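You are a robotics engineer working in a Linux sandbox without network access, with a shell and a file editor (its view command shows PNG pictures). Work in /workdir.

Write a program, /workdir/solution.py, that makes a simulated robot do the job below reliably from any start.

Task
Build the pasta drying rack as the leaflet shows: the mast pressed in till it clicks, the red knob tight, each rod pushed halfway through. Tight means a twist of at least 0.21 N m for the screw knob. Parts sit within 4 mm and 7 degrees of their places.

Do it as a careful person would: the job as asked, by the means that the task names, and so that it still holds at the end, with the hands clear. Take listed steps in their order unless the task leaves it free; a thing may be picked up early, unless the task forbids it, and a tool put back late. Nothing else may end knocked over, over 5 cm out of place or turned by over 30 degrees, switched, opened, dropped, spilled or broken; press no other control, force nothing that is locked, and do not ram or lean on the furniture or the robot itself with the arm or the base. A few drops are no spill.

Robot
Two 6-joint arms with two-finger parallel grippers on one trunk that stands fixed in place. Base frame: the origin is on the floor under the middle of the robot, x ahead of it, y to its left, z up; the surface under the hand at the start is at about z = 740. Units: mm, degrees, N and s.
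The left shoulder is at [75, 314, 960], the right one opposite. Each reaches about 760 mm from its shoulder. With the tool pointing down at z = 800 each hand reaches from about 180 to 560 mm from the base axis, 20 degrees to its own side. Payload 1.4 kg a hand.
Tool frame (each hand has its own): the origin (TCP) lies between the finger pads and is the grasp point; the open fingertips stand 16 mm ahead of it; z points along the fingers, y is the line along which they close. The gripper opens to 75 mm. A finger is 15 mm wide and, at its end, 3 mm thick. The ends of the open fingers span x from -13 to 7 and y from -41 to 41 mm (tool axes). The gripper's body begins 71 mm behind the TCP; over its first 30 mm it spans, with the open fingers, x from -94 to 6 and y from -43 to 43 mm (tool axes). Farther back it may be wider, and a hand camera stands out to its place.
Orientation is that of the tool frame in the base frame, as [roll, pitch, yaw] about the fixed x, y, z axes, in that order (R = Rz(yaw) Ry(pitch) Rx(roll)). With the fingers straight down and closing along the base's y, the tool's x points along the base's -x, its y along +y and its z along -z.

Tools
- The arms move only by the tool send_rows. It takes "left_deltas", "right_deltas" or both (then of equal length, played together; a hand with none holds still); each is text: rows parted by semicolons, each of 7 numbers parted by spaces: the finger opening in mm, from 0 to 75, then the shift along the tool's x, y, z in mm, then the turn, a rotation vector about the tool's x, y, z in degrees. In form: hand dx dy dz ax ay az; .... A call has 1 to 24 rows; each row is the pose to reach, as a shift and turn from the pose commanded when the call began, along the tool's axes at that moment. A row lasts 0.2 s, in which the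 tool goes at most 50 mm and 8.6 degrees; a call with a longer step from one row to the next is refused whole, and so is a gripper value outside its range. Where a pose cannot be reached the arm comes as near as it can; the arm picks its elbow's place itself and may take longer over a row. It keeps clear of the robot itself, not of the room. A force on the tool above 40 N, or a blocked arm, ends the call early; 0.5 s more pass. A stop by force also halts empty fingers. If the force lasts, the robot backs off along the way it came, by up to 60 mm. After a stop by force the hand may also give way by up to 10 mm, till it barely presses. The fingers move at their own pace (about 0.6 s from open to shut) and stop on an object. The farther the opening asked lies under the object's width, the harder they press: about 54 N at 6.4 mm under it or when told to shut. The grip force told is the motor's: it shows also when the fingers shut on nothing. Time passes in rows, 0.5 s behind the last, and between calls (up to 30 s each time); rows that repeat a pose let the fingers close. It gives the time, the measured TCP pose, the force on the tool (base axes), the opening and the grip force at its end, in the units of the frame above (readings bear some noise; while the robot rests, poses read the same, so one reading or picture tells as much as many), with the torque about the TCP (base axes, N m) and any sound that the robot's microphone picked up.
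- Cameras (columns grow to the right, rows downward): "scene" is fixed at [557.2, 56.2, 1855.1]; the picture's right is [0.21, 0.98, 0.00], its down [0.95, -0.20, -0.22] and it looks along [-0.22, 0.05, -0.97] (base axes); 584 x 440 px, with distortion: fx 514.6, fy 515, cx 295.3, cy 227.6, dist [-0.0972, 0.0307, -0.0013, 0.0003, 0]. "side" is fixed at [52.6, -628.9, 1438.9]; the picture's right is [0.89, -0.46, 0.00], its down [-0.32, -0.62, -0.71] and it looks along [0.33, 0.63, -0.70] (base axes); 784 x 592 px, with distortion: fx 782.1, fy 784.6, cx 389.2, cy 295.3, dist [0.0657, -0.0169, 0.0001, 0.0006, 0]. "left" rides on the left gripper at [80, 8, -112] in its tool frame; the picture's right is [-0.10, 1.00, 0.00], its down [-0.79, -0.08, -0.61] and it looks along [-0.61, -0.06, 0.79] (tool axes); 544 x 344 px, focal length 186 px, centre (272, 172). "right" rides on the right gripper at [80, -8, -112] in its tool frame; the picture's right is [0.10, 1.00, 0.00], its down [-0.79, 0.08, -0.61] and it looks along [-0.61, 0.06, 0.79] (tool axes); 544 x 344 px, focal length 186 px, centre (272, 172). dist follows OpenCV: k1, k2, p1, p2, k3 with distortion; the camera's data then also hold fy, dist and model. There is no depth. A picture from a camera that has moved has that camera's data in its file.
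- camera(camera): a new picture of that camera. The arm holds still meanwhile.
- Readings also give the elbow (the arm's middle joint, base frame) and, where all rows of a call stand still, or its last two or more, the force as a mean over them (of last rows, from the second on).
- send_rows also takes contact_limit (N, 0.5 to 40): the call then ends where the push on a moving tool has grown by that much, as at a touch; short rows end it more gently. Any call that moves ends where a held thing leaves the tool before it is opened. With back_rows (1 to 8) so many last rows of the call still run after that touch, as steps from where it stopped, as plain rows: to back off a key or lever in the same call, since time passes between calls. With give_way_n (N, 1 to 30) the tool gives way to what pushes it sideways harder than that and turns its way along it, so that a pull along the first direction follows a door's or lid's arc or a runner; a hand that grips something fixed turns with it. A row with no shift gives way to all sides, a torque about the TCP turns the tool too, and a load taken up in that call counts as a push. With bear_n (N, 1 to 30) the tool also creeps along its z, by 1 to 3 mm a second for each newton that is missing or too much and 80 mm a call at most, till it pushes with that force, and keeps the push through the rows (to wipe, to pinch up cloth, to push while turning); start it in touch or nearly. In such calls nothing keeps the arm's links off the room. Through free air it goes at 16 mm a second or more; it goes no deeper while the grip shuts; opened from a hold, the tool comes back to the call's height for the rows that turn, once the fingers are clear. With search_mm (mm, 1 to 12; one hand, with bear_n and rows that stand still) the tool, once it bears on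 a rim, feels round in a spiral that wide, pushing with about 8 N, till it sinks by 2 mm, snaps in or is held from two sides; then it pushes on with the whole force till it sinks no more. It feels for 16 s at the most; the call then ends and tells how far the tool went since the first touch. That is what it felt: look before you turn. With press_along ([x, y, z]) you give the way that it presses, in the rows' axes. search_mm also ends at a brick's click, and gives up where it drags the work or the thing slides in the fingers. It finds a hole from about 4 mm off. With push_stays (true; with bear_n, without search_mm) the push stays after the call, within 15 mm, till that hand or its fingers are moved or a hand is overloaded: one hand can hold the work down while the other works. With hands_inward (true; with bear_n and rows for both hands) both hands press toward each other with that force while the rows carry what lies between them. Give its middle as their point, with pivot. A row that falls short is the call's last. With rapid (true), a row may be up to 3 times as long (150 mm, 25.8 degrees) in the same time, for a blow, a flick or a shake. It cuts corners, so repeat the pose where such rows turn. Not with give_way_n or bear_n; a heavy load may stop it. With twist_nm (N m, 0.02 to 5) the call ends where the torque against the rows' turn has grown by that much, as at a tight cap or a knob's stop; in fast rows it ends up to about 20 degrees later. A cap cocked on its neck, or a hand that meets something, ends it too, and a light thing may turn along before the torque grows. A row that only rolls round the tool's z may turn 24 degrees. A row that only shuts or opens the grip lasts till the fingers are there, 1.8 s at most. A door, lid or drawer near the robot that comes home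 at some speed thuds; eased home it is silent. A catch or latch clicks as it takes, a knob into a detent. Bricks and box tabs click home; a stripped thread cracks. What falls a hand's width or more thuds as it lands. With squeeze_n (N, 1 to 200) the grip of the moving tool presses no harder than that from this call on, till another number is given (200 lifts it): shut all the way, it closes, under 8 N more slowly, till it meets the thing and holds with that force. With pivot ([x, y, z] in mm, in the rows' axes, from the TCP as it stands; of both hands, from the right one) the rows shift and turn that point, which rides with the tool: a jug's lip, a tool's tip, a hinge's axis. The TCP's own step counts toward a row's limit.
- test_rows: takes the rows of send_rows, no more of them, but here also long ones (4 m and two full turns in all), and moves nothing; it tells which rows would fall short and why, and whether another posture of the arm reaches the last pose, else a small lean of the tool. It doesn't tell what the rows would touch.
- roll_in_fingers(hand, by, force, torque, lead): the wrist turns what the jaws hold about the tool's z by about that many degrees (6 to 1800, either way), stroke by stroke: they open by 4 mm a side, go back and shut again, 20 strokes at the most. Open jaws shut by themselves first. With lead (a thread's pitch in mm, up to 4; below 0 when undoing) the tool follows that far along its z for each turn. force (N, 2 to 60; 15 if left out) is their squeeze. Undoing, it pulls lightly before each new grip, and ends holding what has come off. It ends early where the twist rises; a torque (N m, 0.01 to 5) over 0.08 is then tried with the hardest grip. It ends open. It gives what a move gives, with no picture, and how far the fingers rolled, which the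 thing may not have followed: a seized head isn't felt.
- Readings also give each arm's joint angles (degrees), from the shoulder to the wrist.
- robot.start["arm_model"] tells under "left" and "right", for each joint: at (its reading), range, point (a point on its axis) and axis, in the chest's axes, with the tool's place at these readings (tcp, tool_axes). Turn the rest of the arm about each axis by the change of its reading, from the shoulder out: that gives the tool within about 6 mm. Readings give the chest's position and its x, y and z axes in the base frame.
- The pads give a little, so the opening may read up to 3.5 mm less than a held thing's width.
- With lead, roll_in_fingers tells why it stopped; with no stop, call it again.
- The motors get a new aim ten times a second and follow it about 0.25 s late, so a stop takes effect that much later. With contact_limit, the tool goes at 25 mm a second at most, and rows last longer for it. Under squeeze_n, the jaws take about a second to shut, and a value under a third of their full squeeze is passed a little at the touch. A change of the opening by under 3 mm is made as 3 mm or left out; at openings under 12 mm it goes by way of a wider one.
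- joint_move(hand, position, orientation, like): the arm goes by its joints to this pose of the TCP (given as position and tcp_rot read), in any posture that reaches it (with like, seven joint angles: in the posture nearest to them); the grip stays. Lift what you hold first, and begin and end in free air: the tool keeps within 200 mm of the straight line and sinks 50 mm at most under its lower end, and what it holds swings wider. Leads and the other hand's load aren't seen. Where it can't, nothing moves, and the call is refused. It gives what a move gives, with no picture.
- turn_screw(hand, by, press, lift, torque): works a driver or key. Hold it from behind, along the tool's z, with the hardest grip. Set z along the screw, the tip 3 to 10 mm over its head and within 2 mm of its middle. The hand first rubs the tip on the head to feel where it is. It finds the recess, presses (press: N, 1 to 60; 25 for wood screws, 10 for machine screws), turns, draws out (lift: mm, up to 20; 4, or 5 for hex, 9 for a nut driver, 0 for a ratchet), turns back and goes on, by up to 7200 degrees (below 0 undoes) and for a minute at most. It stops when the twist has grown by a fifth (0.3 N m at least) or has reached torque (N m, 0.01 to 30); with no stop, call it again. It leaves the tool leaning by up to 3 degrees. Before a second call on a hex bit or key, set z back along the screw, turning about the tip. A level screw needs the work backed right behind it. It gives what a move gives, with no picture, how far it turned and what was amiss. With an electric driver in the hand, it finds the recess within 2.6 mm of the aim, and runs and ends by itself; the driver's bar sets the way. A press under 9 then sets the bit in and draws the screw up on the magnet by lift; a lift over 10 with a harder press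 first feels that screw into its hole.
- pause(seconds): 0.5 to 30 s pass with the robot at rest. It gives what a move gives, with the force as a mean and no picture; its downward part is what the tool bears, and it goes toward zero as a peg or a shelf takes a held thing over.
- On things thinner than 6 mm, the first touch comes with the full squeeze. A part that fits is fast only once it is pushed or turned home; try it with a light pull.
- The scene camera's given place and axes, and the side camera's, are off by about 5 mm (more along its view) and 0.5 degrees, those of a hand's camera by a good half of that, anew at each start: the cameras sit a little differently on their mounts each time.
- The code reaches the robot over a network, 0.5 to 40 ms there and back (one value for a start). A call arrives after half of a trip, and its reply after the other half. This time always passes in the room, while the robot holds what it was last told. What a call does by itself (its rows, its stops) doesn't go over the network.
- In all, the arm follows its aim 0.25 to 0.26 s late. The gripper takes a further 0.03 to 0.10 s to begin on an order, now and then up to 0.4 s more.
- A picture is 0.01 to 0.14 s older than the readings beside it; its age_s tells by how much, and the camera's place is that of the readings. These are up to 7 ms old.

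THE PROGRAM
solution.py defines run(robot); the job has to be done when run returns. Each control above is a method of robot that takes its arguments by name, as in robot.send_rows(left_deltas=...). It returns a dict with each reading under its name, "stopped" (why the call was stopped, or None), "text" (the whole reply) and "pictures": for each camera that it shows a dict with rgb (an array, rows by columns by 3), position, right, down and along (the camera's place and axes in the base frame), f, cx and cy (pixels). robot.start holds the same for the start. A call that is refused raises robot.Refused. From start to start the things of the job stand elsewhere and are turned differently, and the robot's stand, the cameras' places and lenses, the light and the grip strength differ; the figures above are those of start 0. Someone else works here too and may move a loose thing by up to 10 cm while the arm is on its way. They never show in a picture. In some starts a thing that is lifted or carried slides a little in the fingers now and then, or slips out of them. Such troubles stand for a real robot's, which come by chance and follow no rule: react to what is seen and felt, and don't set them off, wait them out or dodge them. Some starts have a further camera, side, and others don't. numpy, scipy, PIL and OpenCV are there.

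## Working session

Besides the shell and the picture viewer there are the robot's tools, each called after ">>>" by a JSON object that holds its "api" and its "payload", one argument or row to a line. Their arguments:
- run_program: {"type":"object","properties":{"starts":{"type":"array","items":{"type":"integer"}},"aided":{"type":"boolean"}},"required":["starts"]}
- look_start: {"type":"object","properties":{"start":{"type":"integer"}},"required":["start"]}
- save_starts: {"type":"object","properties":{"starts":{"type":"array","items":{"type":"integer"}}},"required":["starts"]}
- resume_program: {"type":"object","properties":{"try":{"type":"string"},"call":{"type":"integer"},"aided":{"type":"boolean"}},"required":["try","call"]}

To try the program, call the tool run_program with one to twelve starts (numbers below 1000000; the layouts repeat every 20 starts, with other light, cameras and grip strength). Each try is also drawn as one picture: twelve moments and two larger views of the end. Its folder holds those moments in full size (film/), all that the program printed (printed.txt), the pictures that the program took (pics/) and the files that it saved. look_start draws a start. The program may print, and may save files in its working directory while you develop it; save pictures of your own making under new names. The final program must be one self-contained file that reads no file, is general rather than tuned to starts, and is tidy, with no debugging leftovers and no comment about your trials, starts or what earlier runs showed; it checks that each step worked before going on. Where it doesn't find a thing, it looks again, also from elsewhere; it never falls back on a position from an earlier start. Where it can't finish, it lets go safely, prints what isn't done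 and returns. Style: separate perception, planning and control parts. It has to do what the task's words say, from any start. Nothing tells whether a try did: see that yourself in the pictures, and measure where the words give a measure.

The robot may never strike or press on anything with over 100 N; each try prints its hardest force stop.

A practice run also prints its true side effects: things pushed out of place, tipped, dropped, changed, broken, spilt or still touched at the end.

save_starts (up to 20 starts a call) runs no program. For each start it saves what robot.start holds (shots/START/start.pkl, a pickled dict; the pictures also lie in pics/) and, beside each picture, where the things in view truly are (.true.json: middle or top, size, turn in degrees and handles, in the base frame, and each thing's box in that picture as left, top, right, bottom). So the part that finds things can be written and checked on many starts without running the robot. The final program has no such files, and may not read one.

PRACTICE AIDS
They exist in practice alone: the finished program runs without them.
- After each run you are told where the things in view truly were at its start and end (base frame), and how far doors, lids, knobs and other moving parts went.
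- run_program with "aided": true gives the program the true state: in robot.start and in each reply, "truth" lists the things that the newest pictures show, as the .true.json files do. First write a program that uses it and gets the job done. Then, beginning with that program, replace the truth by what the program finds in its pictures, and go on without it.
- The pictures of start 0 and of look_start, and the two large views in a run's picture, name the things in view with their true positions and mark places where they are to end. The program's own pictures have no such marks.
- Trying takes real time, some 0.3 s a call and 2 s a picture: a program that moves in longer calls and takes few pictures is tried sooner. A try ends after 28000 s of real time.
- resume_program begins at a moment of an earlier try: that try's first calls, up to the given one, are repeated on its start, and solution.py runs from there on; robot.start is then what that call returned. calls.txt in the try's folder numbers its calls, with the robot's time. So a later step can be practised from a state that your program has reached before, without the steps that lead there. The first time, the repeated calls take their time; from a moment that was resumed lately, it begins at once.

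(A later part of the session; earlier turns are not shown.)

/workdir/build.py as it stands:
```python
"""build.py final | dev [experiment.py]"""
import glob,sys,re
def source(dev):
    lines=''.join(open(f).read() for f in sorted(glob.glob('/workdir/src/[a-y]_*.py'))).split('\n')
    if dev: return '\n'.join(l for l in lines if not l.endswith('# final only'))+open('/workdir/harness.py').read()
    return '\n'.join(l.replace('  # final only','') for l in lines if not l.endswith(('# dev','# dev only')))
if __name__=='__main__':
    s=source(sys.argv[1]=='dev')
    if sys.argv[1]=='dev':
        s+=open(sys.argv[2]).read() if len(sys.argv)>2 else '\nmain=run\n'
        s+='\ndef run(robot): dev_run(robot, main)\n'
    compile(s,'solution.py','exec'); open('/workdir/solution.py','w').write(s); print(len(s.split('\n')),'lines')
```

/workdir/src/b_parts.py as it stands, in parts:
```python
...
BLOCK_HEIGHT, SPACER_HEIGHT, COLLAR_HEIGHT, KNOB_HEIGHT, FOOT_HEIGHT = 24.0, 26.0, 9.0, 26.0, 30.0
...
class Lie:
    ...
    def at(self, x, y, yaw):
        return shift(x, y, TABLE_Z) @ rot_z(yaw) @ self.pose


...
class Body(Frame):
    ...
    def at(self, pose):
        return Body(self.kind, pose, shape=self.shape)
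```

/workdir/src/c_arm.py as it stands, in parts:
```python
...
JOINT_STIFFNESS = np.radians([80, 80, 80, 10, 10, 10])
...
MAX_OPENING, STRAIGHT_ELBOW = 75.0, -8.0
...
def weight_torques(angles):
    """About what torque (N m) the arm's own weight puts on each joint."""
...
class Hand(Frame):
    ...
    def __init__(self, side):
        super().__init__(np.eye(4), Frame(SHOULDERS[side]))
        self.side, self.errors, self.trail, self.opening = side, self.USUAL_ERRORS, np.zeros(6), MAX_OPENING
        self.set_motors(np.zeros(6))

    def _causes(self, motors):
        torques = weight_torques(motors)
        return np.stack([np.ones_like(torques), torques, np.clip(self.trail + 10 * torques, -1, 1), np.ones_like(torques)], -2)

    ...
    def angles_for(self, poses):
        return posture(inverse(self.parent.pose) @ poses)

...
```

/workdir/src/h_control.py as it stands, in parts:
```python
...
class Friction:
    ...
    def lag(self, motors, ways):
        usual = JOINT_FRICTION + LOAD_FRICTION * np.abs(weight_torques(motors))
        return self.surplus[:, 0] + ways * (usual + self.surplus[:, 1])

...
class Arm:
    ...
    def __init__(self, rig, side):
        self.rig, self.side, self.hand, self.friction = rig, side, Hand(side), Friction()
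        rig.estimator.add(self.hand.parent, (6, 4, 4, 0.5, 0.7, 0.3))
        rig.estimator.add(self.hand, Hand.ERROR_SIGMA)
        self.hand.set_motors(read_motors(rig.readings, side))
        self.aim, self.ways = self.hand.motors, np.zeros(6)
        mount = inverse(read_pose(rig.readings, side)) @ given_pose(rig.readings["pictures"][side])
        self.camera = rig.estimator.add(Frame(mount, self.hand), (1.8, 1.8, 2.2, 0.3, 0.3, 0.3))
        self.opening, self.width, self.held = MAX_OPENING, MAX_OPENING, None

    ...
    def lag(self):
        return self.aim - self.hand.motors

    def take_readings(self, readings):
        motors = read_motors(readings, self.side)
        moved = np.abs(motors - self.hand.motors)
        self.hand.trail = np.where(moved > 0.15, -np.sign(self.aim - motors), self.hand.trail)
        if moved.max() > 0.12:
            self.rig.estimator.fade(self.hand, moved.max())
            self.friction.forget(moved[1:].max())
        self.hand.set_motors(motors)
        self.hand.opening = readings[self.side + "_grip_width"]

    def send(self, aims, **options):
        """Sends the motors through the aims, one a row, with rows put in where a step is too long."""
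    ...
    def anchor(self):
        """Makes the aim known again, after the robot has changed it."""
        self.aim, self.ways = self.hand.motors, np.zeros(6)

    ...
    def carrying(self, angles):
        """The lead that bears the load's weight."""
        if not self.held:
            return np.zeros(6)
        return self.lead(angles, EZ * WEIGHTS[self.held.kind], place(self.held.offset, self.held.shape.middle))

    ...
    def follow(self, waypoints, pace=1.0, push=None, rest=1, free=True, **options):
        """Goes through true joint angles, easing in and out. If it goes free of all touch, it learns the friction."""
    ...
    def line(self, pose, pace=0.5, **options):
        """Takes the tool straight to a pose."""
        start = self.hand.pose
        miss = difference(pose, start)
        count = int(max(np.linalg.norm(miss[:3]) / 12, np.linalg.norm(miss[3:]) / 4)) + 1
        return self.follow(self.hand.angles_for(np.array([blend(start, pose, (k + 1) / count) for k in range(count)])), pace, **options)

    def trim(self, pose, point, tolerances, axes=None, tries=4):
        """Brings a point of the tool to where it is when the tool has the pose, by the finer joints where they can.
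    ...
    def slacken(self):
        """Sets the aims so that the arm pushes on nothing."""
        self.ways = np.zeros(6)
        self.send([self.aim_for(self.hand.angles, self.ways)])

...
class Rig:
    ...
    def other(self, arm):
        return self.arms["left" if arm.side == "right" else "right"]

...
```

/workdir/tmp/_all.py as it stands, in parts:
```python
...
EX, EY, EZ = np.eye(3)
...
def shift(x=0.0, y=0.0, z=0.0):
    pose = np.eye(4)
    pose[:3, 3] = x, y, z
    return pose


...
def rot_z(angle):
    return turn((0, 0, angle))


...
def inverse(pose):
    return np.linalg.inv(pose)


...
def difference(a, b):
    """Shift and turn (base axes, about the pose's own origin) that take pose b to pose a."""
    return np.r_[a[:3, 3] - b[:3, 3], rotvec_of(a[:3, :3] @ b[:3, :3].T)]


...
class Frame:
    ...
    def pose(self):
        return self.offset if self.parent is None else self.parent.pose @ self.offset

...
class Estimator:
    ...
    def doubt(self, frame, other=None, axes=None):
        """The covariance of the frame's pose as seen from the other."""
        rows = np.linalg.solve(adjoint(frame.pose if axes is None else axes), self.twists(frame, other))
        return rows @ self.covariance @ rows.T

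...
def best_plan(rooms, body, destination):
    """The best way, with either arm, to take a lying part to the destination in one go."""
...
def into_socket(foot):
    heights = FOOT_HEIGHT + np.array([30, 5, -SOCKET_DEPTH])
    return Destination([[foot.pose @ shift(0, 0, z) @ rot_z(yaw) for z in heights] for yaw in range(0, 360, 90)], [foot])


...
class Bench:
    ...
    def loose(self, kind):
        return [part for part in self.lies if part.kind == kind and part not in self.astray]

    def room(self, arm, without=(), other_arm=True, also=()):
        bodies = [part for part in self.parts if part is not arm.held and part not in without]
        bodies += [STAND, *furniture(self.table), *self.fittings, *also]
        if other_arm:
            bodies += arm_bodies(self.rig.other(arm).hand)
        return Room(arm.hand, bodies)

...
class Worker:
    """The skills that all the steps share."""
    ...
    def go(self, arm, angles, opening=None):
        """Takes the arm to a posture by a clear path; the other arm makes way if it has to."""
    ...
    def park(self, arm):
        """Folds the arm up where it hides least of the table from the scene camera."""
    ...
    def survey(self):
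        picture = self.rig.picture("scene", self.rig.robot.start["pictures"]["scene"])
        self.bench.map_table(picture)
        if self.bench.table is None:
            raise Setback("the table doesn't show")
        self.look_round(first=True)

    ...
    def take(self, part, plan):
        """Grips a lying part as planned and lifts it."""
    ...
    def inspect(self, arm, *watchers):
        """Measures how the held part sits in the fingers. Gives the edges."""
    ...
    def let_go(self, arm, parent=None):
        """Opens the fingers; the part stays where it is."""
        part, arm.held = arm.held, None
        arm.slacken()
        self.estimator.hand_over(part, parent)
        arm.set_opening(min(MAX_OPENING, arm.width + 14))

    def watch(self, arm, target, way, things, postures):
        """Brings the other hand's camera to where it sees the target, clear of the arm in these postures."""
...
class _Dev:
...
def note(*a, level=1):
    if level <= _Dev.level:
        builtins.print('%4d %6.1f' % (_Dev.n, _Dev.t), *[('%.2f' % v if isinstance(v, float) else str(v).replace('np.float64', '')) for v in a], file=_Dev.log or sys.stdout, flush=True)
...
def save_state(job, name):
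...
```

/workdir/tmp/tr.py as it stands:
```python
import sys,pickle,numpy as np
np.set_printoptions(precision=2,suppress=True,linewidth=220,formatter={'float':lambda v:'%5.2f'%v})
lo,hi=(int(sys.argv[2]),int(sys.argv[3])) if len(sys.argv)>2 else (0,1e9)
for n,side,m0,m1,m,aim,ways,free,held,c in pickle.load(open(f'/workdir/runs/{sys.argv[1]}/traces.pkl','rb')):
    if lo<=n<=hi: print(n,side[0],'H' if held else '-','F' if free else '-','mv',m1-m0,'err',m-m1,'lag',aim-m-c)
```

>>> {"api": "run_program", "payload": {
  "starts": [0]
}}

```text
start 0: the program ran to its end; ended at 120 s after 88 calls; force stops 0; side effects: none; picture: runs/009_start0/film.png
truly, at the start (base frame, mm): marble foot middle [339.0, 57.0, 755.0], turned -92.0 degrees; short cross block middle [257.0, 535.0, 752.0], turned -126.0 degrees; drying rod middle [365.0, -129.0, 757.0], turned -85.0 degrees; drying rod middle [368.0, -164.0, 757.0], turned -85.0 degrees; square spacer middle [593.0, 291.0, 753.0], turned -112.0 degrees; medium cross block middle [478.0, 370.0, 752.0], turned -177.0 degrees; drying rod middle [372.0, -200.0, 757.0], turned -85.0 degrees; drying rod middle [375.0, -236.0, 757.0], turned -85.0 degrees; square spacer middle [336.0, 441.0, 753.0], turned 122.0 degrees; long cross block middle [297.0, 297.0, 752.0], turned -51.0 degrees; drying rod middle [378.0, -272.0, 757.0], turned -85.0 degrees; drying rod middle [382.0, -308.0, 757.0], turned -85.0 degrees; round collar middle [601.0, 411.0, 744.0], turned 123.0 degrees; rack mast middle [364.0, 180.0, 754.0], turned -83.0 degrees; screw knob middle [505.0, -12.0, 753.0], turned 36.0 degrees; rod rest middle [373.0, -218.0, 749.0], turned -85.0 degrees
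truly, at the end (base frame, mm): marble foot middle [339.0, 57.0, 755.0], turned -92.0 degrees; short cross block middle [257.0, 535.0, 752.0], turned -126.0 degrees; drying rod middle [365.0, -129.0, 757.0], turned -85.0 degrees; drying rod middle [368.0, -164.0, 757.0], turned -85.0 degrees; square spacer middle [593.0, 291.0, 753.0], turned -112.0 degrees; medium cross block middle [478.0, 370.0, 752.0], turned -177.0 degrees; drying rod middle [372.0, -200.0, 757.0], turned -85.0 degrees; drying rod middle [375.0, -236.0, 757.0], turned -85.0 degrees; square spacer middle [336.0, 441.0, 753.0], turned 122.0 degrees; long cross block middle [297.0, 297.0, 752.0], turned -51.0 degrees; drying rod middle [378.0, -272.0, 757.0], turned -85.0 degrees; drying rod middle [382.0, -308.0, 757.0], turned -85.0 degrees; round collar middle [601.0, 411.0, 744.0], turned 123.0 degrees; rack mast middle [364.0, 180.0, 754.0], turned -83.0 degrees; screw knob middle [505.0, -12.0, 753.0], turned 36.0 degrees; rod rest middle [373.0, -218.0, 749.0], turned -85.0 degrees
CRASH ons)
  File "solution.py", line 1515, in send
    raise (Slipped if self.held and self.hand.opening < self.width - 6 else Setback)(str(reply["stopped"]))
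<run_path>.Setback: stopped in row 6 (right hand): the arm was blocked (forearm on something outside); the commanded pose is now the measured one
```

```bash
cd /workdir; grep -v '^ *File\|^    [a-z]' runs/009_start0/log.txt | cut -c6-100 | head -110; python3 tmp/tr.py 009_start0 0 40
```

```text
   2.9 big [-1.29 2.63 -1.66 0.00 0.17 -0.02]
   4.6     trim 0 [-0.42 0.56 -0.55 -0.04 0.07 -0.12]
   5.4     trim 1 [-0.43 0.60 -0.57 0.19 -0.08 -0.53]
   6.2     trim 2 [0.82 0.31 0.17 -0.30 -0.15 0.05]
   6.9     trim 3 [0.87 0.31 0.14 -0.41 -0.11 0.22]
   7.7     trim 4 [0.52 0.17 0.21 -0.47 -0.05 0.27]
   8.4     trim 5 [-0.56 -0.19 -0.37 -0.51 0.17 0.23]
   9.1     trim 6 [-0.81 -0.19 -0.66 -0.32 0.16 -0.03]
   9.1 TRIM False
   9.1     trim 0 [-0.52 0.54 -0.34 -0.71 0.43 0.10]
   9.8     trim 1 [-0.33 0.40 -0.37 -0.34 0.14 -0.73]
   9.8 TRIM True
  12.0 big [-1.21 -0.75 -2.62 0.25 0.67 0.24]
  13.5     trim 0 [-1.07 0.65 0.27 -0.14 0.32 0.07]
  14.2     trim 1 [0.39 0.56 0.52 -0.41 0.21 -0.18]
  15.0     trim 2 [0.24 0.17 0.76 -0.66 0.22 -0.30]
  15.0 TRIM True
  15.0     trim 0 [-0.53 0.02 0.22 -0.48 0.24 -0.38]
  15.7     trim 1 [0.20 -0.07 0.74 -0.36 -0.06 -0.49]
  15.7 TRIM True
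  19.2 big [-0.38 0.85 -0.42 -0.17 0.37 0.26]
  20.8     trim 0 [0.41 -0.88 -1.14 -0.19 0.23 -0.34]
  21.5     trim 1 [0.42 -0.83 -1.15 -0.20 0.21 -0.06]
  22.2     trim 2 [-0.01 0.59 -1.37 0.20 0.33 -0.05]
  22.9     trim 3 [0.09 0.40 -1.12 0.40 0.33 0.61]
  22.9 TRIM True
  22.9     trim 0 [-2.65 -1.55 -1.30 0.27 0.39 0.68]
  23.9     trim 1 [-0.62 0.03 0.97 0.43 -0.46 -0.39]
  24.6     trim 2 [-0.35 0.34 -0.24 0.37 -0.47 -0.39]
  24.6 TRIM True
  26.9 big [-0.73 -1.71 0.24 -0.19 0.07 -0.36]
  28.5     trim 0 [-0.19 1.40 -0.49 0.28 0.10 -0.04]
  29.2     trim 1 [0.18 -0.28 -0.26 -0.17 0.03 -0.25]
  29.2 TRIM True
  29.2     trim 0 [-0.19 -1.96 -0.02 -0.13 -0.33 -0.46]
  29.9     trim 1 [-0.37 -2.04 -0.15 -0.20 -0.29 -0.44]
  30.8     trim 2 [0.21 0.48 0.58 0.38 -0.39 -0.14]
  30.8 TRIM True
  33.9 big [0.54 -0.06 0.37 -0.02 -0.20 0.15]
  35.6     trim 0 [-0.77 0.48 0.55 0.11 0.04 0.01]
  36.4     trim 1 [-0.06 -0.03 -0.63 0.09 0.27 -0.25]
  36.4 TRIM True
  36.4     trim 0 [0.43 0.76 -0.27 -0.16 0.49 -0.40]
  37.1     trim 1 [-0.01 -0.60 0.16 -0.40 0.48 -0.69]
  37.8     trim 2 [-0.00 -0.25 0.02 -0.36 0.58 -0.50]
  37.8 TRIM True
  41.6 big [-0.19 -2.06 0.42 -0.00 -0.14 -0.24]
  43.1     trim 0 [0.33 0.07 1.30 -0.05 -0.61 0.00]
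  43.1 TRIM True
  43.1     trim 0 [0.36 0.19 0.31 -0.39 -0.55 -0.14]
  43.1 TRIM True
  46.4 big [-1.66 0.61 -3.28 -0.12 0.67 0.20]
  48.1     trim 0 [-0.06 0.02 -0.21 -0.04 0.28 0.21]
  48.1 TRIM True
  48.1     trim 0 [-0.94 0.74 0.01 0.23 0.18 -0.23]
  48.8     trim 1 [-0.32 0.43 0.65 0.04 -0.00 -0.24]
  48.8 TRIM True
  52.7 big [-1.73 0.10 -0.88 0.09 0.04 -0.46]
  54.2     trim 0 [0.74 -0.68 0.64 0.14 -0.42 -0.11]
  55.0     trim 1 [0.23 -0.25 0.61 0.22 -0.30 -0.11]
  55.0 TRIM True
  55.0     trim 0 [1.06 0.42 -0.02 0.22 -0.17 0.03]
  55.7     trim 1 [-0.71 -0.53 1.14 -0.10 0.24 -0.28]
  56.4     trim 2 [0.46 0.05 0.40 0.06 0.02 -0.42]
  56.4 TRIM True
  62.5 big [-0.71 -0.76 -0.29 0.09 0.53 -0.39]
  64.2     trim 0 [0.89 0.50 2.47 -0.02 -0.01 0.07]
  65.0     trim 1 [0.04 0.10 -0.08 0.08 0.63 -0.03]
  65.0 TRIM True
  65.0     trim 0 [-0.08 0.23 -1.44 0.18 0.43 0.23]
  65.0 TRIM True
  66.9 big [1.09 3.53 -2.05 -0.26 0.17 0.43]
  68.4     trim 0 [0.88 0.70 -1.23 0.04 0.09 -0.02]
  69.2     trim 1 [0.16 0.51 -1.47 -0.10 0.37 -0.16]
  69.9     trim 2 [-0.11 0.11 -1.03 -0.29 0.37 -0.30]
  69.9 TRIM True
  69.9     trim 0 [1.57 0.07 -1.69 -0.25 0.31 -0.05]
  70.6     trim 1 [-1.33 0.66 -0.74 -0.25 0.72 -0.15]
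  71.3     trim 2 [-0.62 -0.06 -0.33 -0.55 0.39 -0.11]
  72.1     trim 3 [0.18 -0.15 -0.00 -0.56 0.18 -0.06]
  72.1 TRIM True
  75.6 big [-4.28 1.71 -0.39 0.47 0.88 0.14]
  77.3     trim 0 [1.33 0.07 0.53 -0.11 -0.56 0.05]
  78.1     trim 1 [0.16 0.28 1.04 -0.08 -0.28 0.50]
  78.1 TRIM True
  78.1     trim 0 [1.35 -1.16 -1.42 0.11 0.49 0.20]
  79.0     trim 1 [-1.40 0.81 -0.13 0.48 0.95 0.14]
  79.7     trim 2 [-0.97 0.82 -0.02 0.37 0.87 -0.09]
  80.5     trim 3 [-0.47 0.29 0.15 0.31 0.77 -0.12]
  80.5 TRIM True
  82.8 big [0.73 -1.43 0.46 -0.02 -0.15 0.02]
  84.3     trim 0 [0.41 -1.43 -0.50 -0.02 0.01 -0.04]
  85.0     trim 1 [0.29 -0.79 -0.78 0.18 0.04 0.04]
  85.8     trim 2 [0.29 -0.39 -0.79 0.23 0.04 0.08]
  85.8 TRIM True
  85.8     trim 0 [-0.08 -0.27 -0.95 -0.03 -0.05 -0.21]
  85.8 TRIM True
  88.9 big [0.02 -2.65 -0.23 -0.12 -0.07 -0.43]
  90.6     trim 0 [-0.01 -2.04 -0.69 -0.00 0.19 -0.49]
  91.4     trim 1 [-0.36 -0.89 0.05 0.14 -0.19 0.36]
  92.2     trim 2 [-0.43 0.19 0.63 0.36 -0.40 0.83]
  92.2 TRIM True
  92.2     trim 0 [0.15 -0.25 0.42 0.49 -0.32 0.49]
  92.2 TRIM True
  95.9 big [1.17 0.34 0.03 -0.05 0.22 0.35]
  97.5     trim 0 [-1.62 0.85 -1.21 0.04 0.27 0.04]
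  98.3     trim 1 [0.80 0.02 -0.17 -0.14 -0.14 0.50]
  99.0     trim 2 [0.40 -0.28 -0.13 -0.20 -0.06 0.88]
  99.0 TRIM True
  99.0     trim 0 [-0.89 -0.13 -2.28 -0.20 0.21 0.81]
1 l - F mv [-26.79 -17.76 17.04 -35.51 31.48 -6.04] err [ 0.47  0.14  0.14  0.24  0.32  0.55] lag [-0.92 -0.93  0.64 -1.02  0.40 -1.15]
2 l - F mv [-0.62  0.78  6.03 -7.32 -0.32 -0.65] err [-0.19 -0.11  0.01 -0.14 -0.20 -0.29] lag [-0.64  0.88  0.65 -0.84 -0.58 -0.76]
3 l - F mv [ 0.00 -0.00 -0.00 -0.00 -0.26 -0.40] err [-0.01  0.01 -0.01 -0.04  0.17 -0.11] lag [-0.53  0.59  0.45 -0.60 -0.78 -0.74]
4 l - F mv [ 0.00  0.00  0.00  0.21  0.00  1.01] err [-0.01 -0.05  0.02  0.19 -0.08  0.06] lag [-0.41  0.46  0.27  0.57 -0.44  0.50]
5 l - F mv [ 0.00 -0.00 -0.00 -0.22 -0.00  0.00] err [-0.01 -0.00 -0.02  0.28  0.00  0.21] lag [-0.33  0.29  0.20 -1.17 -0.40  0.10]
6 l - F mv [ 0.00 -0.00 -0.00 -0.23 -0.00  0.00] err [-0.00  0.06 -0.01  0.15  0.00  0.08] lag [-0.28  0.14  0.12 -1.19 -0.31  0.10]
7 l - F mv [ 0.00 -0.00 -0.00 -0.16 -0.00 -0.16] err [ 0.01  0.03 -0.04 -0.09  0.01 -0.09] lag [-0.26  0.10  0.09 -1.00 -0.25 -0.72]
8 l - F mv [ 0.00  0.00  0.00 -0.00  0.00 -0.55] err [ 0.03 -0.01 -0.01 -0.09  0.01  0.21] lag [-0.24  0.10  0.03 -0.72 -0.22 -0.98]
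9 l - F mv [ 0.00 -0.00 -0.00 -0.00 -0.33 -0.79] err [-0.01 -0.06  0.04 -0.10  0.07 -0.21] lag [-0.18  0.12 -0.05 -0.54 -0.77 -0.64]
10 l - F mv [ 1.92 12.78 -17.97  1.66 27.12 11.01] err [ 0.05 -0.07  0.27  0.19 -0.65  0.00] lag [ 0.35  1.03 -1.08  0.41  1.18  0.51]
11 l - F mv [ 0.25  1.13  5.55 -7.07  0.65  0.20] err [-0.17 -0.00  0.21 -0.66 -0.09 -0.11] lag [ 0.53  1.02  0.45 -0.34  1.15  0.64]
12 l - F mv [ 0.00 -0.28 -0.00  0.42 -0.40  0.00] err [-0.06 -0.17  0.36 -0.40 -0.01 -0.11] lag [ 0.37 -0.78 -0.09  0.95 -0.67  0.51]
13 l - F mv [ 0.00 -0.00 -0.00 -0.00 -0.14  0.26] err [-0.05 -0.07  0.03 -0.02 -0.15 -0.23] lag [ 0.25 -0.47  0.09  0.64 -0.53  0.83]
14 l - F mv [ 0.00 -0.00  0.00  0.00  0.00 -0.44] err [ 0.05 -0.00  0.02  0.21 -0.01  0.32] lag [ 0.07 -0.34 -0.01  0.27 -0.34 -0.99]
15 l - F mv [-8.14  3.20 -3.90 39.92 -57.00 -36.51] err [-0.02  0.35 -0.21  0.27  0.11 -0.18] lag [-0.56  0.64 -0.77  0.40 -0.61 -0.74]
16 l - F mv [-0.28  1.42  5.34 -7.16 -0.11 -0.02] err [ 0.14 -0.39  0.12 -0.15 -0.15 -0.20] lag [-0.69  1.09  0.51 -0.41 -0.45 -0.54]
17 l - F mv [ 0.00  0.00  0.00 -0.00  0.37  0.39] err [-0.06  0.00 -0.00  0.01 -0.14  0.04] lag [-0.42  0.68  0.34 -0.31  0.94  0.60]
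18 l - F mv [ 0.00  0.00  0.00 -0.00  0.27  0.00] err [-0.02 -0.03 -0.04  0.02  0.15 -0.01] lag [-0.34  0.53  0.24 -0.22  0.77  0.42]
19 l - F mv [ 0.00  0.16  0.00  0.00  0.00  0.63] err [ 0.08 -0.13  0.03 -0.01  0.20  0.11] lag [-0.36  1.08  0.08 -0.12  0.44  0.50]
20 l - F mv [ 0.00  0.38  0.00  0.48  0.00 -1.20] err [-0.07  0.22  0.03 -0.08  0.01 -0.14] lag [-0.15  0.79  0.01  0.57  0.49 -0.60]
21 l - F mv [ 0.00 -0.23 -0.00  0.21  0.00  0.22] err [-0.09  0.07 -0.11  0.06 -0.06 -0.31] lag [-0.10 -0.92  0.10  0.49  0.45  0.87]
22 l - F mv [-5.96 22.43 -36.13 -12.43  1.29 -5.88] err [-0.12 -0.12  0.11  0.10  0.27  0.14] lag [-0.50  1.27 -0.92 -0.65  0.57 -0.77]
23 l - F mv [ 0.12  1.17  5.19 -6.45 -0.27 -0.14] err [ 0.24 -0.08  0.04 -0.05 -0.01 -0.22] lag [ 0.14  1.33  0.60 -0.60 -0.60 -0.52]
24 l - F mv [ 0.00  0.00  0.00 -0.00 -0.43  0.00] err [ 0.01 -0.02  0.06 -0.01 -0.08  0.00] lag [ 0.25  0.95  0.32 -0.41 -0.52 -0.41]
25 l - F mv [ 0.00  0.00  0.00  0.00  0.58  0.00] err [-0.02 -0.01 -0.01 -0.03 -0.41  0.03] lag [ 0.19  0.68  0.24 -0.26  1.04 -0.31]
26 l - F mv [ 0.00  0.00  0.00  0.00  0.60  0.00] err [-0.05 -0.00  0.14 -0.01  0.02 -0.01] lag [ 0.16  0.50 -0.02 -0.18  0.87 -0.17]
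27 l - F mv [-10.19 -42.75  6.34 30.85 32.89 40.46] err [-0.33 -0.10  0.08 -0.28 -0.10  0.01] lag [-0.17 -0.64  0.52  0.99  1.05  0.65]
28 l - F mv [ 0.03 -2.28  8.96 -6.38  0.09  0.19] err [-0.02  0.06  0.15 -0.31  0.08 -0.08] lag [ 0.05 -0.71  0.41 -0.35  0.92  0.73]
29 l - F mv [ 0.00 -0.27  0.00 -0.00 -0.20 -0.54] err [ 0.00 -0.13  0.10 -0.06  0.03  0.10] lag [ 0.04 -0.57  0.17 -0.15 -0.69 -0.69]
30 l - F mv [ 0.00 -0.00 -0.00 -0.00 -0.23  0.18] err [ 0.10 -0.01  0.02 -0.00 -0.07 -0.02] lag [-0.03 -0.41  0.12 -0.07 -0.61  0.72]
31 l - F mv [ 0.00  0.00  0.00  0.00  0.24  0.26] err [-0.02  0.00  0.00 -0.01 -0.12 -0.10] lag [ 0.09 -0.26  0.03  0.04  1.06  0.81]
32 l - F mv [22.78 35.83 -3.42 -11.24 -35.43 -47.10] err [ 0.01 -0.31  0.32 -0.15  0.03 -0.26] lag [ 0.49  1.43 -1.17 -0.19 -0.60 -0.41]
33 l - F mv [ 0.29  2.29  4.07 -6.21 -0.03  0.06] err [-0.11  0.57 -0.50  0.51 -0.24 -0.07] lag [ 0.60  0.80  1.05 -0.76 -0.36  0.21]
34 l - F mv [-13.65 -30.76  8.76 -9.99 32.53 34.22] err [-0.17  0.08  0.40  0.14  0.03  0.07] lag [-0.18 -0.88  0.59 -0.82  0.85  0.63]
35 l - F mv [-0.13  0.19  6.20 -7.00 -0.03  0.13] err [ 0.05 -0.12  0.17 -0.21  0.15  0.25] lag [-0.26  0.94  0.50 -0.59  0.23  0.38]
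36 l - F mv [ 0.00  0.00  0.00  0.32 -0.18  0.32] err [-0.05  0.01 -0.03 -0.07 -0.02 -0.22] lag [-0.09  0.64  0.36  0.93 -0.59  0.70]
37 l - F mv [35.92 21.22 -13.77 44.30 -31.42 -32.38] err [ 0.36 -0.24  0.51 -0.28 -0.18  0.30] lag [ 0.17  1.26 -1.47  1.08 -0.35 -0.84]
38 l - F mv [-0.06  2.10  4.26 -6.33  0.18 -0.50] err [ 0.12  0.44 -0.26  0.24  0.09 -0.02] lag [-0.21  0.76  0.78 -0.81  0.66 -0.77]
39 l - F mv [ 0.00  0.00  0.00  0.00  0.30  0.00] err [-0.04 -0.02  0.00 -0.03 -0.16 -0.02] lag [-0.04  0.67  0.42 -0.47  0.84 -0.56]
40 l - F mv [ 0.00 -0.00 -0.00 -0.25  0.00 -0.34] err [ 0.01 -0.04  0.13 -0.37  0.06  0.05] lag [-0.10  0.49  0.08 -0.38  0.52 -0.82]
```

```bash
cd /workdir; python3 - <<'E'
p='/workdir/src/c_arm.py'; s=open(p).read()
s=s.replace('''        self.side, self.errors, self.trail, self.opening = side, self.USUAL_ERRORS, np.zeros(6), MAX_OPENING
''','''        self.side, self.errors, self.opening = side, self.USUAL_ERRORS, MAX_OPENING
        self.trail, self.strain = np.zeros(6), np.zeros(6)
''')
s=s.replace('''        torques = weight_torques(motors)
        return np.stack(''','''        torques = weight_torques(motors) + self.strain
        return np.stack(''')
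open(p,'w').write(s)
p='/workdir/src/h_control.py'; s=open(p).read()
s=s.replace('''        if moved.max() > 0.12:
''','''        lag, band = self.aim - motors - self.carrying(self.hand.angles), 1.3 * self.friction.lag(motors, np.array([[-1], [1]]))
        self.hand.strain = JOINT_STIFFNESS * (np.clip(lag, band[0] - 0.2, band[1] + 0.2) + motors - self.aim)
        if moved.max() > 0.12:
''')
s=s.replace('''        self.aim, self.ways = self.hand.motors, np.zeros(6)

    def lead''','''        self.aim, self.ways = self.hand.motors, np.zeros(6)
        self.take_readings(self.rig.readings)

    def lead''')
open(p,'w').write(s)
E
cat > tmp/e4.py <<'E'
def main(robot):
    w=Worker(robot); w.survey(); save_state(w,'survey'); b=w.bench; _Dev.level=2
    note('missing',b.missing,'table',b.table.ravel())
    foot,mast=b.loose('foot')[0],b.loose('mast')[0]
    dest=into_socket(foot); plan=best_plan([b.room(a,other_arm=False) for a in w.arms],mast,dest); note(plan.score,plan.side,plan.grip[:3,3],plan.grip[:3,2])
    arm=w.take(mast,plan); hand=arm.hand
    def goal(z): return foot.pose@shift(0,0,FOOT_HEIGHT+z)@rot_z(90*plan.variant)
    def tool(z): return goal(z)@inverse(mast.offset)
    def rel(): return difference(inverse(goal(0))@mast.pose,np.eye(4))
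    w.go(arm,hand.angles_for(tool(35)))
    W=w.watch(arm,goal(0)[:3,3],EZ,[foot,mast.at(goal(8))],hand.angles_for(np.array([tool(z) for z in (8,-22)])))
    w.inspect(arm,*W); note('rel',rel())
    arm.line(tool(8),.4); tip=mast.offset[:3,3]
    for k in range(2):
        note(arm.trim(tool(5),tip,(.6,.6,1.5,1.5,1.5,1.5)),rel()); w.inspect(arm,*W); note('rel',rel(),np.sqrt(np.diag(w.estimator.doubt(mast,foot))))
    note(arm.trim(tool(4),tip,(.6,.6,1.5,1.5,1.5,1.5)),rel()); save_state(w,'over')
    for z in (-2,-8,-14,-20,-24):
        arm.line(tool(z),.15,free=False); note(z,'rel',rel(),arm.lag)
        if rel()[2]>z+3: break
    w.inspect(arm,*W); note('rel',rel())
    if rel()[2]>-3:
        down=hand.pose[:3,:3].T@-EZ
        r=arm.send([arm.aim]*2,bear_n=10,search_mm=4,press_along=list(down)); note(r['text']); arm.anchor(); w.inspect(arm,*W); note('rel',rel())
    for F in (3,6,10,15,20,25,30):
        arm.follow([hand.angles_for(tool(rel()[2]-1))],push=lambda q:arm.lead(q,-EZ*F,tip),rest=3); note('F',F,'rel',rel(),w.rig.readings[arm.side+'_contact_force'],arm.lag)
        if 'click' in _Dev.calls[-1][2]['text']: break
    arm.slacken(); w.inspect(arm,*W); note('rel',rel()); save_state(w,'in')
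    w.park(w.rig.other(arm))
    arm.line(shift(-70,0,0)@hand.pose,.3,push=lambda q:arm.lead(q,np.array([-8.,0,3]))); note('dragged',hand.pose[:3,3],arm.lag)
    w.let_go(arm); arm.line(hand.pose@shift(0,0,-50))
E
python3 build.py dev tmp/e4.py
```

```text
2026 lines
```

>>> {"api": "run_program", "payload": {
  "starts": [0,8]
}}

```text
start 0: the program ran to its end; ended at 97 s after 62 calls; force stops 0; side effects: none; picture: runs/010_start0/film.png
truly, at the start (base frame, mm): marble foot middle [339.0, 57.0, 755.0], turned -92.0 degrees; short cross block middle [257.0, 535.0, 752.0], turned -126.0 degrees; drying rod middle [365.0, -129.0, 757.0], turned -85.0 degrees; drying rod middle [368.0, -164.0, 757.0], turned -85.0 degrees; square spacer middle [593.0, 291.0, 753.0], turned -112.0 degrees; medium cross block middle [478.0, 370.0, 752.0], turned -177.0 degrees; drying rod middle [372.0, -200.0, 757.0], turned -85.0 degrees; drying rod middle [375.0, -236.0, 757.0], turned -85.0 degrees; square spacer middle [336.0, 441.0, 753.0], turned 122.0 degrees; long cross block middle [297.0, 297.0, 752.0], turned -51.0 degrees; drying rod middle [378.0, -272.0, 757.0], turned -85.0 degrees; drying rod middle [382.0, -308.0, 757.0], turned -85.0 degrees; round collar middle [601.0, 411.0, 744.0], turned 123.0 degrees; rack mast middle [364.0, 180.0, 754.0], turned -83.0 degrees; screw knob middle [505.0, -12.0, 753.0], turned 36.0 degrees; rod rest middle [373.0, -218.0, 749.0], turned -85.0 degrees
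truly, at the end (base frame, mm): marble foot middle [266.0, 58.0, 755.0], turned -94.0 degrees; short cross block middle [257.0, 535.0, 752.0], turned -126.0 degrees; drying rod middle [365.0, -129.0, 757.0], turned -85.0 degrees; drying rod middle [368.0, -164.0, 757.0], turned -85.0 degrees; square spacer middle [593.0, 291.0, 753.0], turned -112.0 degrees; medium cross block middle [478.0, 370.0, 752.0], turned -177.0 degrees; drying rod middle [372.0, -200.0, 757.0], turned -85.0 degrees; drying rod middle [375.0, -236.0, 757.0], turned -85.0 degrees; square spacer middle [336.0, 441.0, 753.0], turned 122.0 degrees; long cross block middle [297.0, 297.0, 752.0], turned -51.0 degrees; drying rod middle [378.0, -272.0, 757.0], turned -85.0 degrees; drying rod middle [382.0, -308.0, 757.0], turned -85.0 degrees; round collar middle [601.0, 411.0, 744.0], turned 123.0 degrees; rack mast middle [266.0, 58.0, 910.0], turned 176.0 degrees; screw knob middle [505.0, -12.0, 753.0], turned 36.0 degrees; rod rest middle [373.0, -218.0, 749.0], turned -85.0 degrees

start 8: the program ran to its end; ended at 94 s after 55 calls; force stops 0; side effects: pr mast is still touched; picture: runs/010_start8/film.png
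truly, at the start (base frame, mm): marble foot middle [447.0, 33.0, 755.0], turned 106.0 degrees; short cross block middle [540.0, 393.0, 752.0], turned -50.0 degrees; drying rod middle [372.0, -104.0, 757.0], turned -80.0 degrees; drying rod middle [379.0, -139.0, 757.0], turned -80.0 degrees; square spacer middle [197.0, 327.0, 753.0], turned -23.0 degrees; medium cross block middle [419.0, 325.0, 752.0], turned 14.0 degrees; drying rod middle [385.0, -174.0, 757.0], turned -80.0 degrees; drying rod middle [392.0, -210.0, 757.0], turned -80.0 degrees; square spacer middle [622.0, 208.0, 753.0], turned 93.0 degrees; long cross block middle [271.0, 299.0, 752.0], turned -99.0 degrees; drying rod middle [399.0, -245.0, 757.0], turned -80.0 degrees; drying rod middle [405.0, -281.0, 757.0], turned -80.0 degrees; round collar middle [347.0, 460.0, 744.0], turned -110.0 degrees; rack mast middle [354.0, 162.0, 754.0], turned -94.0 degrees; screw knob middle [278.0, -10.0, 753.0], turned 138.0 degrees; rod rest middle [389.0, -192.0, 749.0], turned -80.0 degrees
truly, at the end (base frame, mm): marble foot middle [446.0, 33.0, 755.0], turned 106.0 degrees; short cross block middle [540.0, 393.0, 752.0], turned -50.0 degrees; drying rod middle [372.0, -104.0, 757.0], turned -80.0 degrees; drying rod middle [379.0, -139.0, 757.0], turned -80.0 degrees; square spacer middle [197.0, 327.0, 753.0], turned -23.0 degrees; medium cross block middle [419.0, 325.0, 752.0], turned 14.0 degrees; drying rod middle [385.0, -174.0, 757.0], turned -80.0 degrees; drying rod middle [392.0, -210.0, 757.0], turned -80.0 degrees; square spacer middle [622.0, 208.0, 753.0], turned 93.0 degrees; long cross block middle [271.0, 299.0, 752.0], turned -99.0 degrees; drying rod middle [399.0, -245.0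, 757.0], turned -80.0 degrees; drying rod middle [405.0, -281.0, 757.0], turned -80.0 degrees; round collar middle [347.0, 460.0, 744.0], turned -110.0 degrees; rack mast middle [446.0, 33.0, 910.0], turned -164.0 degrees; screw knob middle [278.0, -10.0, 753.0], turned 138.0 degrees; rod rest middle [389.0, -192.0, 749.0], turned -80.0 degrees
CRASH (aims + aims[-1:] * rest, **options)
  File "solution.py", line 1518, in send
    raise (Slipped if self.held and self.hand.opening < self.width - 6 else Setback)(str(reply["stopped"]))
<run_path>.Setback: stopped in row 5 (left hand): the arm was blocked; the commanded pose is now the measured one
```

```bash
cd /workdir; for s in 0 8; do grep -v 'found\|offer\|  pic\|^ *File\|^    [a-z]' runs/010_start$s/log.txt | cut -c1-200; done
```

```text
   4    7.0 poor 1 strays []
  18   39.0 STATE survey call 18
  18   39.0 missing [] table [159.00 -553.00 852.00 656.00]
  18   39.0 -3.43 left [-7.31 -0.00 154.07] [0.97 0.00 -0.26]
  22   46.3     trim 0 [1.04 0.17 0.83 -0.04 -0.06 0.17]
  23   47.1     trim 1 [-0.34 -1.68 0.36 0.64 -0.21 -0.80]
  24   47.9     trim 2 [-0.20 -0.72 0.06 0.85 -0.25 -0.82]
  24   47.9 at grip [0.25 0.93 -0.08 -0.85 0.25 0.82]
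  25   49.0 grip width 27.50 28.00
  27   50.8 in hand [0.29 0.23 -1.97 0.00 0.04 -0.02] [((0.9622641509433962), 53)]
  32   62.5 in hand [1.59 0.51 -1.80 -1.06 -0.05 -0.15] [((0.8518518518518519), 54), ((0.8), 95)]
  32   62.5 rel [-3.81 4.54 33.01 -0.03 0.45 1.77]
  33   64.7     trim 0 [-0.98 -1.37 -2.80 -0.27 0.34 -0.38]
  34   65.4     trim 1 [-0.82 0.26 -0.19 0.11 0.46 0.24]
  35   66.2     trim 2 [-1.30 0.58 -0.69 0.22 0.74 0.45]
  36   66.9     trim 3 [0.09 -0.56 -0.10 0.02 0.18 0.15]
  36   66.9 True [-0.55 -0.11 5.10 0.18 -0.01 -0.15]
  38   66.9 in hand [-0.19 0.10 0.85 -0.02 -0.37 -0.04] [((0.8909090909090909), 55), ((0.8235294117647058), 102)]
  38   66.9 rel [0.77 -0.02 5.85 0.01 -0.49 -0.19] [0.36 0.30 0.23 0.12 0.14 0.32]
  38   66.9     trim 0 [0.05 0.77 -0.85 0.49 -0.02 0.19]
  39   68.3     trim 1 [0.54 0.31 -0.58 0.32 -0.20 0.03]
  39   68.3 True [0.33 -0.53 5.58 -0.18 -0.33 -0.03]
  41   68.3 in hand [-0.13 -0.02 0.07 -0.04 -0.07 -0.02] [((0.9629629629629629), 54), ((0.8235294117647058), 102)]
  41   68.3 rel [0.35 -0.47 5.56 -0.28 -0.41 0.02] [0.34 0.27 0.21 0.12 0.13 0.31]
  41   68.3     trim 0 [0.49 0.33 -1.55 0.40 -0.30 -0.02]
  42   69.7     trim 1 [1.36 0.62 -1.01 0.08 -0.50 -0.15]
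  43   70.5     trim 2 [-0.08 0.15 -0.32 -0.11 -0.20 -0.24]
  43   70.5 True [0.15 0.09 4.32 -0.20 0.10 0.24]
  43   70.5 STATE over call 43
  44   72.0 -2 rel [-0.92 0.90 -2.87 0.16 0.16 0.07] [0.13 0.38 0.44 -1.46 2.00 0.28]
  45   73.5 -8 rel [0.61 1.77 -3.61 0.36 -0.31 0.23] [-0.30 1.15 0.37 -1.00 1.78 -0.08]
  47   73.5 in hand [-0.32 -0.54 0.33 0.36 0.01 -0.07] [((0.9272727272727272), 55), ((0.8404255319148937), 94)]
  47   73.5 rel [0.67 0.55 -3.95 0.02 -0.28 -0.03]
  48   75.5 F 3 rel [0.65 -0.86 -4.44 -0.03 -0.21 -0.29] [0.4, 1.1, 4.2] [-0.50 0.65 1.08 1.54 -2.15 0.21]
  49   76.9 F 6 rel [-2.47 -0.09 -13.01 0.17 0.83 0.21] [0.7, -1.1, 1.7] [-0.19 1.05 1.07 2.55 -2.55 -1.35]
  50   78.2 F 10 rel [-2.07 0.02 -18.97 0.48 0.57 0.31] [0.9, 0.1, 7.6] [0.25 2.36 1.49 5.03 -3.02 -1.14]
  51   79.5 F 15 rel [-0.27 -0.08 -18.23 -0.19 -0.26 0.26] [-0.5, 1.8, 15.6] [0.10 3.85 1.87 6.78 -6.81 -0.38]
  52   80.9 SOUND heard: snap ['stopped', 'text', 't', 'heard', 'pictures']
  52   80.9 F 20 rel [0.42 -0.70 -18.43 -0.17 0.02 -0.36] [-3.4, 0.5, 18.2] [-0.11 4.77 3.47 9.71 -11.62 -0.14]
  53   82.2 F 25 rel [1.27 -5.37 -21.27 -0.70 -0.19 -0.38] [3.6, 1.6, 22.7] [0.01 5.30 4.93 12.37 -14.86 -0.72]
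  54   83.5 F 30 rel [2.14 -5.88 -20.96 -0.69 -0.33 -0.61] [-4.1, 1.2, 30.2] [0.19 7.18 4.84 14.31 -18.00 0.40]
  57   85.0 in hand [-0.11 -0.42 1.54 0.20 -0.44 -0.09] [((0.8727272727272727), 55), ((1.0), 92)]
  57   85.0 rel [-0.10 0.68 -22.11 -0.46 -0.09 0.48]
  57   85.0 STATE in call 57
  59   92.5 dragged [269.36 55.59 906.44] [-1.61 -1.34 1.35 2.31 5.56 -3.29]
  62   97.4 END cpu 13 real 133
   4    8.3 poor 0 strays ['knob', 'foot', 'long block']
   4    8.3 poor 0 strays ['spacer']
  20   49.0 STATE survey call 20
  20   49.0 missing [] table [136.75 -586.00 831.00 623.00]
  20   49.0 -3.17 left [-6.16 -0.00 153.65] [1.00 0.00 -0.09]
  24   56.1     trim 0 [1.23 0.70 -2.75 -0.15 -0.02 0.23]
  25   56.9     trim 1 [1.41 0.08 0.43 -0.22 -0.19 0.14]
  26   57.6     trim 2 [-0.26 -0.91 1.06 -0.08 0.11 -0.17]
  27   58.4     trim 3 [-1.19 -1.41 1.17 0.58 0.02 -0.39]
  27   58.4 at grip [1.18 1.54 -1.17 -0.58 -0.02 0.39]
  28   59.6 grip width 27.40 28.00
  30   61.3 in hand [0.29 -0.10 0.24 -0.00 -0.38 -0.20] [((0.75), 56)]
  34   73.1 slid?
  34   73.1 in hand [-12.16 0.16 0.54 -0.14 -0.04 -0.04] [((0.9183673469387755), 49), ((0.6521739130434783), 23)]
  34   73.1 rel [-0.64 -0.55 46.50 -0.35 0.46 0.55]
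  35   75.5     trim 0 [0.37 -0.93 -1.40 -0.11 -0.43 -0.07]
  36   76.3     trim 1 [-0.76 -1.58 -0.59 -0.16 -0.50 -0.51]
  37   77.1     trim 2 [-0.91 -1.35 -0.83 -0.12 -0.42 -0.43]
  38   77.8     trim 3 [-0.25 0.12 -0.77 -0.09 -0.42 -0.31]
  38   77.8 True [0.18 0.20 5.77 -0.38 0.22 0.31]
  40   77.8 in hand [-0.80 0.08 -1.19 -0.18 0.81 0.07] [((0.9038461538461539), 52), ((1.0), 42)]
  40   77.8 rel [-0.09 3.33 9.11 0.40 0.73 0.61] [0.29 1.32 0.31 0.27 0.25 0.96]
  40   77.8     trim 0 [-3.16 -1.09 -4.10 -0.82 0.16 -0.61]
  41   78.9     trim 1 [-0.45 -0.55 1.16 -0.83 -0.16 0.07]
  41   78.9 True [-0.38 0.59 3.85 0.10 0.84 -0.08]
  43   78.9 in hand [-1.70 -0.16 0.74 0.19 -0.04 0.01] [((0.8653846153846154), 52), ((0.8181818181818182), 44)]
  43   78.9 rel [-0.03 0.62 5.96 -0.00 0.87 -0.08] [0.28 0.82 0.30 0.20 0.21 0.97]
  43   78.9     trim 0 [-0.57 -0.24 -1.96 -0.83 -0.26 0.07]
  44   80.0     trim 1 [0.61 0.63 -1.00 -0.73 -0.32 0.48]
  45   80.8     trim 2 [-0.04 0.25 -0.91 -0.79 -0.25 0.28]
  45   80.8 True [0.29 -0.03 4.91 0.00 0.83 -0.28]
  45   80.8 STATE over call 45
  46   82.8 -2 rel [1.48 -1.63 -1.53 0.35 0.04 -0.37] [0.33 0.87 0.37 -2.74 1.03 -1.00]
  47   84.3 -8 rel [2.07 0.14 -3.16 0.36 -0.70 -0.50] [0.23 0.92 -0.35 -1.63 0.45 -0.08]
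  49   84.3 in hand [2.28 0.01 0.09 -0.04 -0.11 -0.00] [((0.8653846153846154), 52), ((1.0), 39)]
  49   84.3 rel [1.92 0.33 -5.45 0.25 -0.78 -0.29]
  50   86.3 F 3 rel [-0.17 0.94 -8.81 -0.12 0.18 0.20] [-0.4, 0.2, -2.0] [-0.18 -0.96 -0.09 2.42 -0.52 0.25]
  51   87.7 F 6 rel [-0.96 0.23 -19.99 0.15 0.63 0.26] [3.3, -0.9, 1.8] [-0.15 1.01 1.61 3.64 0.85 -1.42]
  52   89.2 F 10 rel [2.34 -0.98 -21.24 0.51 -0.44 -0.01] [-0.9, 2.3, 10.9] [0.31 3.42 1.77 8.38 0.20 -0.45]
  53   90.6 F 15 rel [1.44 0.22 -21.89 0.29 -0.21 0.11] [-0.7, 1.3, 13.8] [0.49 3.81 1.93 14.29 -0.42 0.43]
  54   92.1 SOUND heard: snap ['stopped', 'text', 't', 'heard', 'pictures']
  54   92.1 F 20 rel [-0.40 0.33 -23.95 -0.23 0.37 -0.30] [-2.7, -1.5, 16.8] [0.24 5.97 3.53 17.28 -1.40 -0.07]
  55   94.2 !! stops so far: 1 | stopped in row 5 (left hand): the arm was blocked; the commanded pose is now the measured one
  55   94.2 Traceback (most recent call last):
         ~~~~^^^^^^^^^^^^^^^
    ~~~~~~~~~~^^^^^^^^^^^^^^^^^^^^^^^^^^^^^^^^^^^^^^^^^^^^^^^^^^^^^^^^^^^^^^^^^^^^^^^^^^^^^^^^
<run_path>.Setback: stopped in row 5 (left hand): the arm was blocked; the commanded pose is now the measured one

  55   94.2 END cpu 12 real 122
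```

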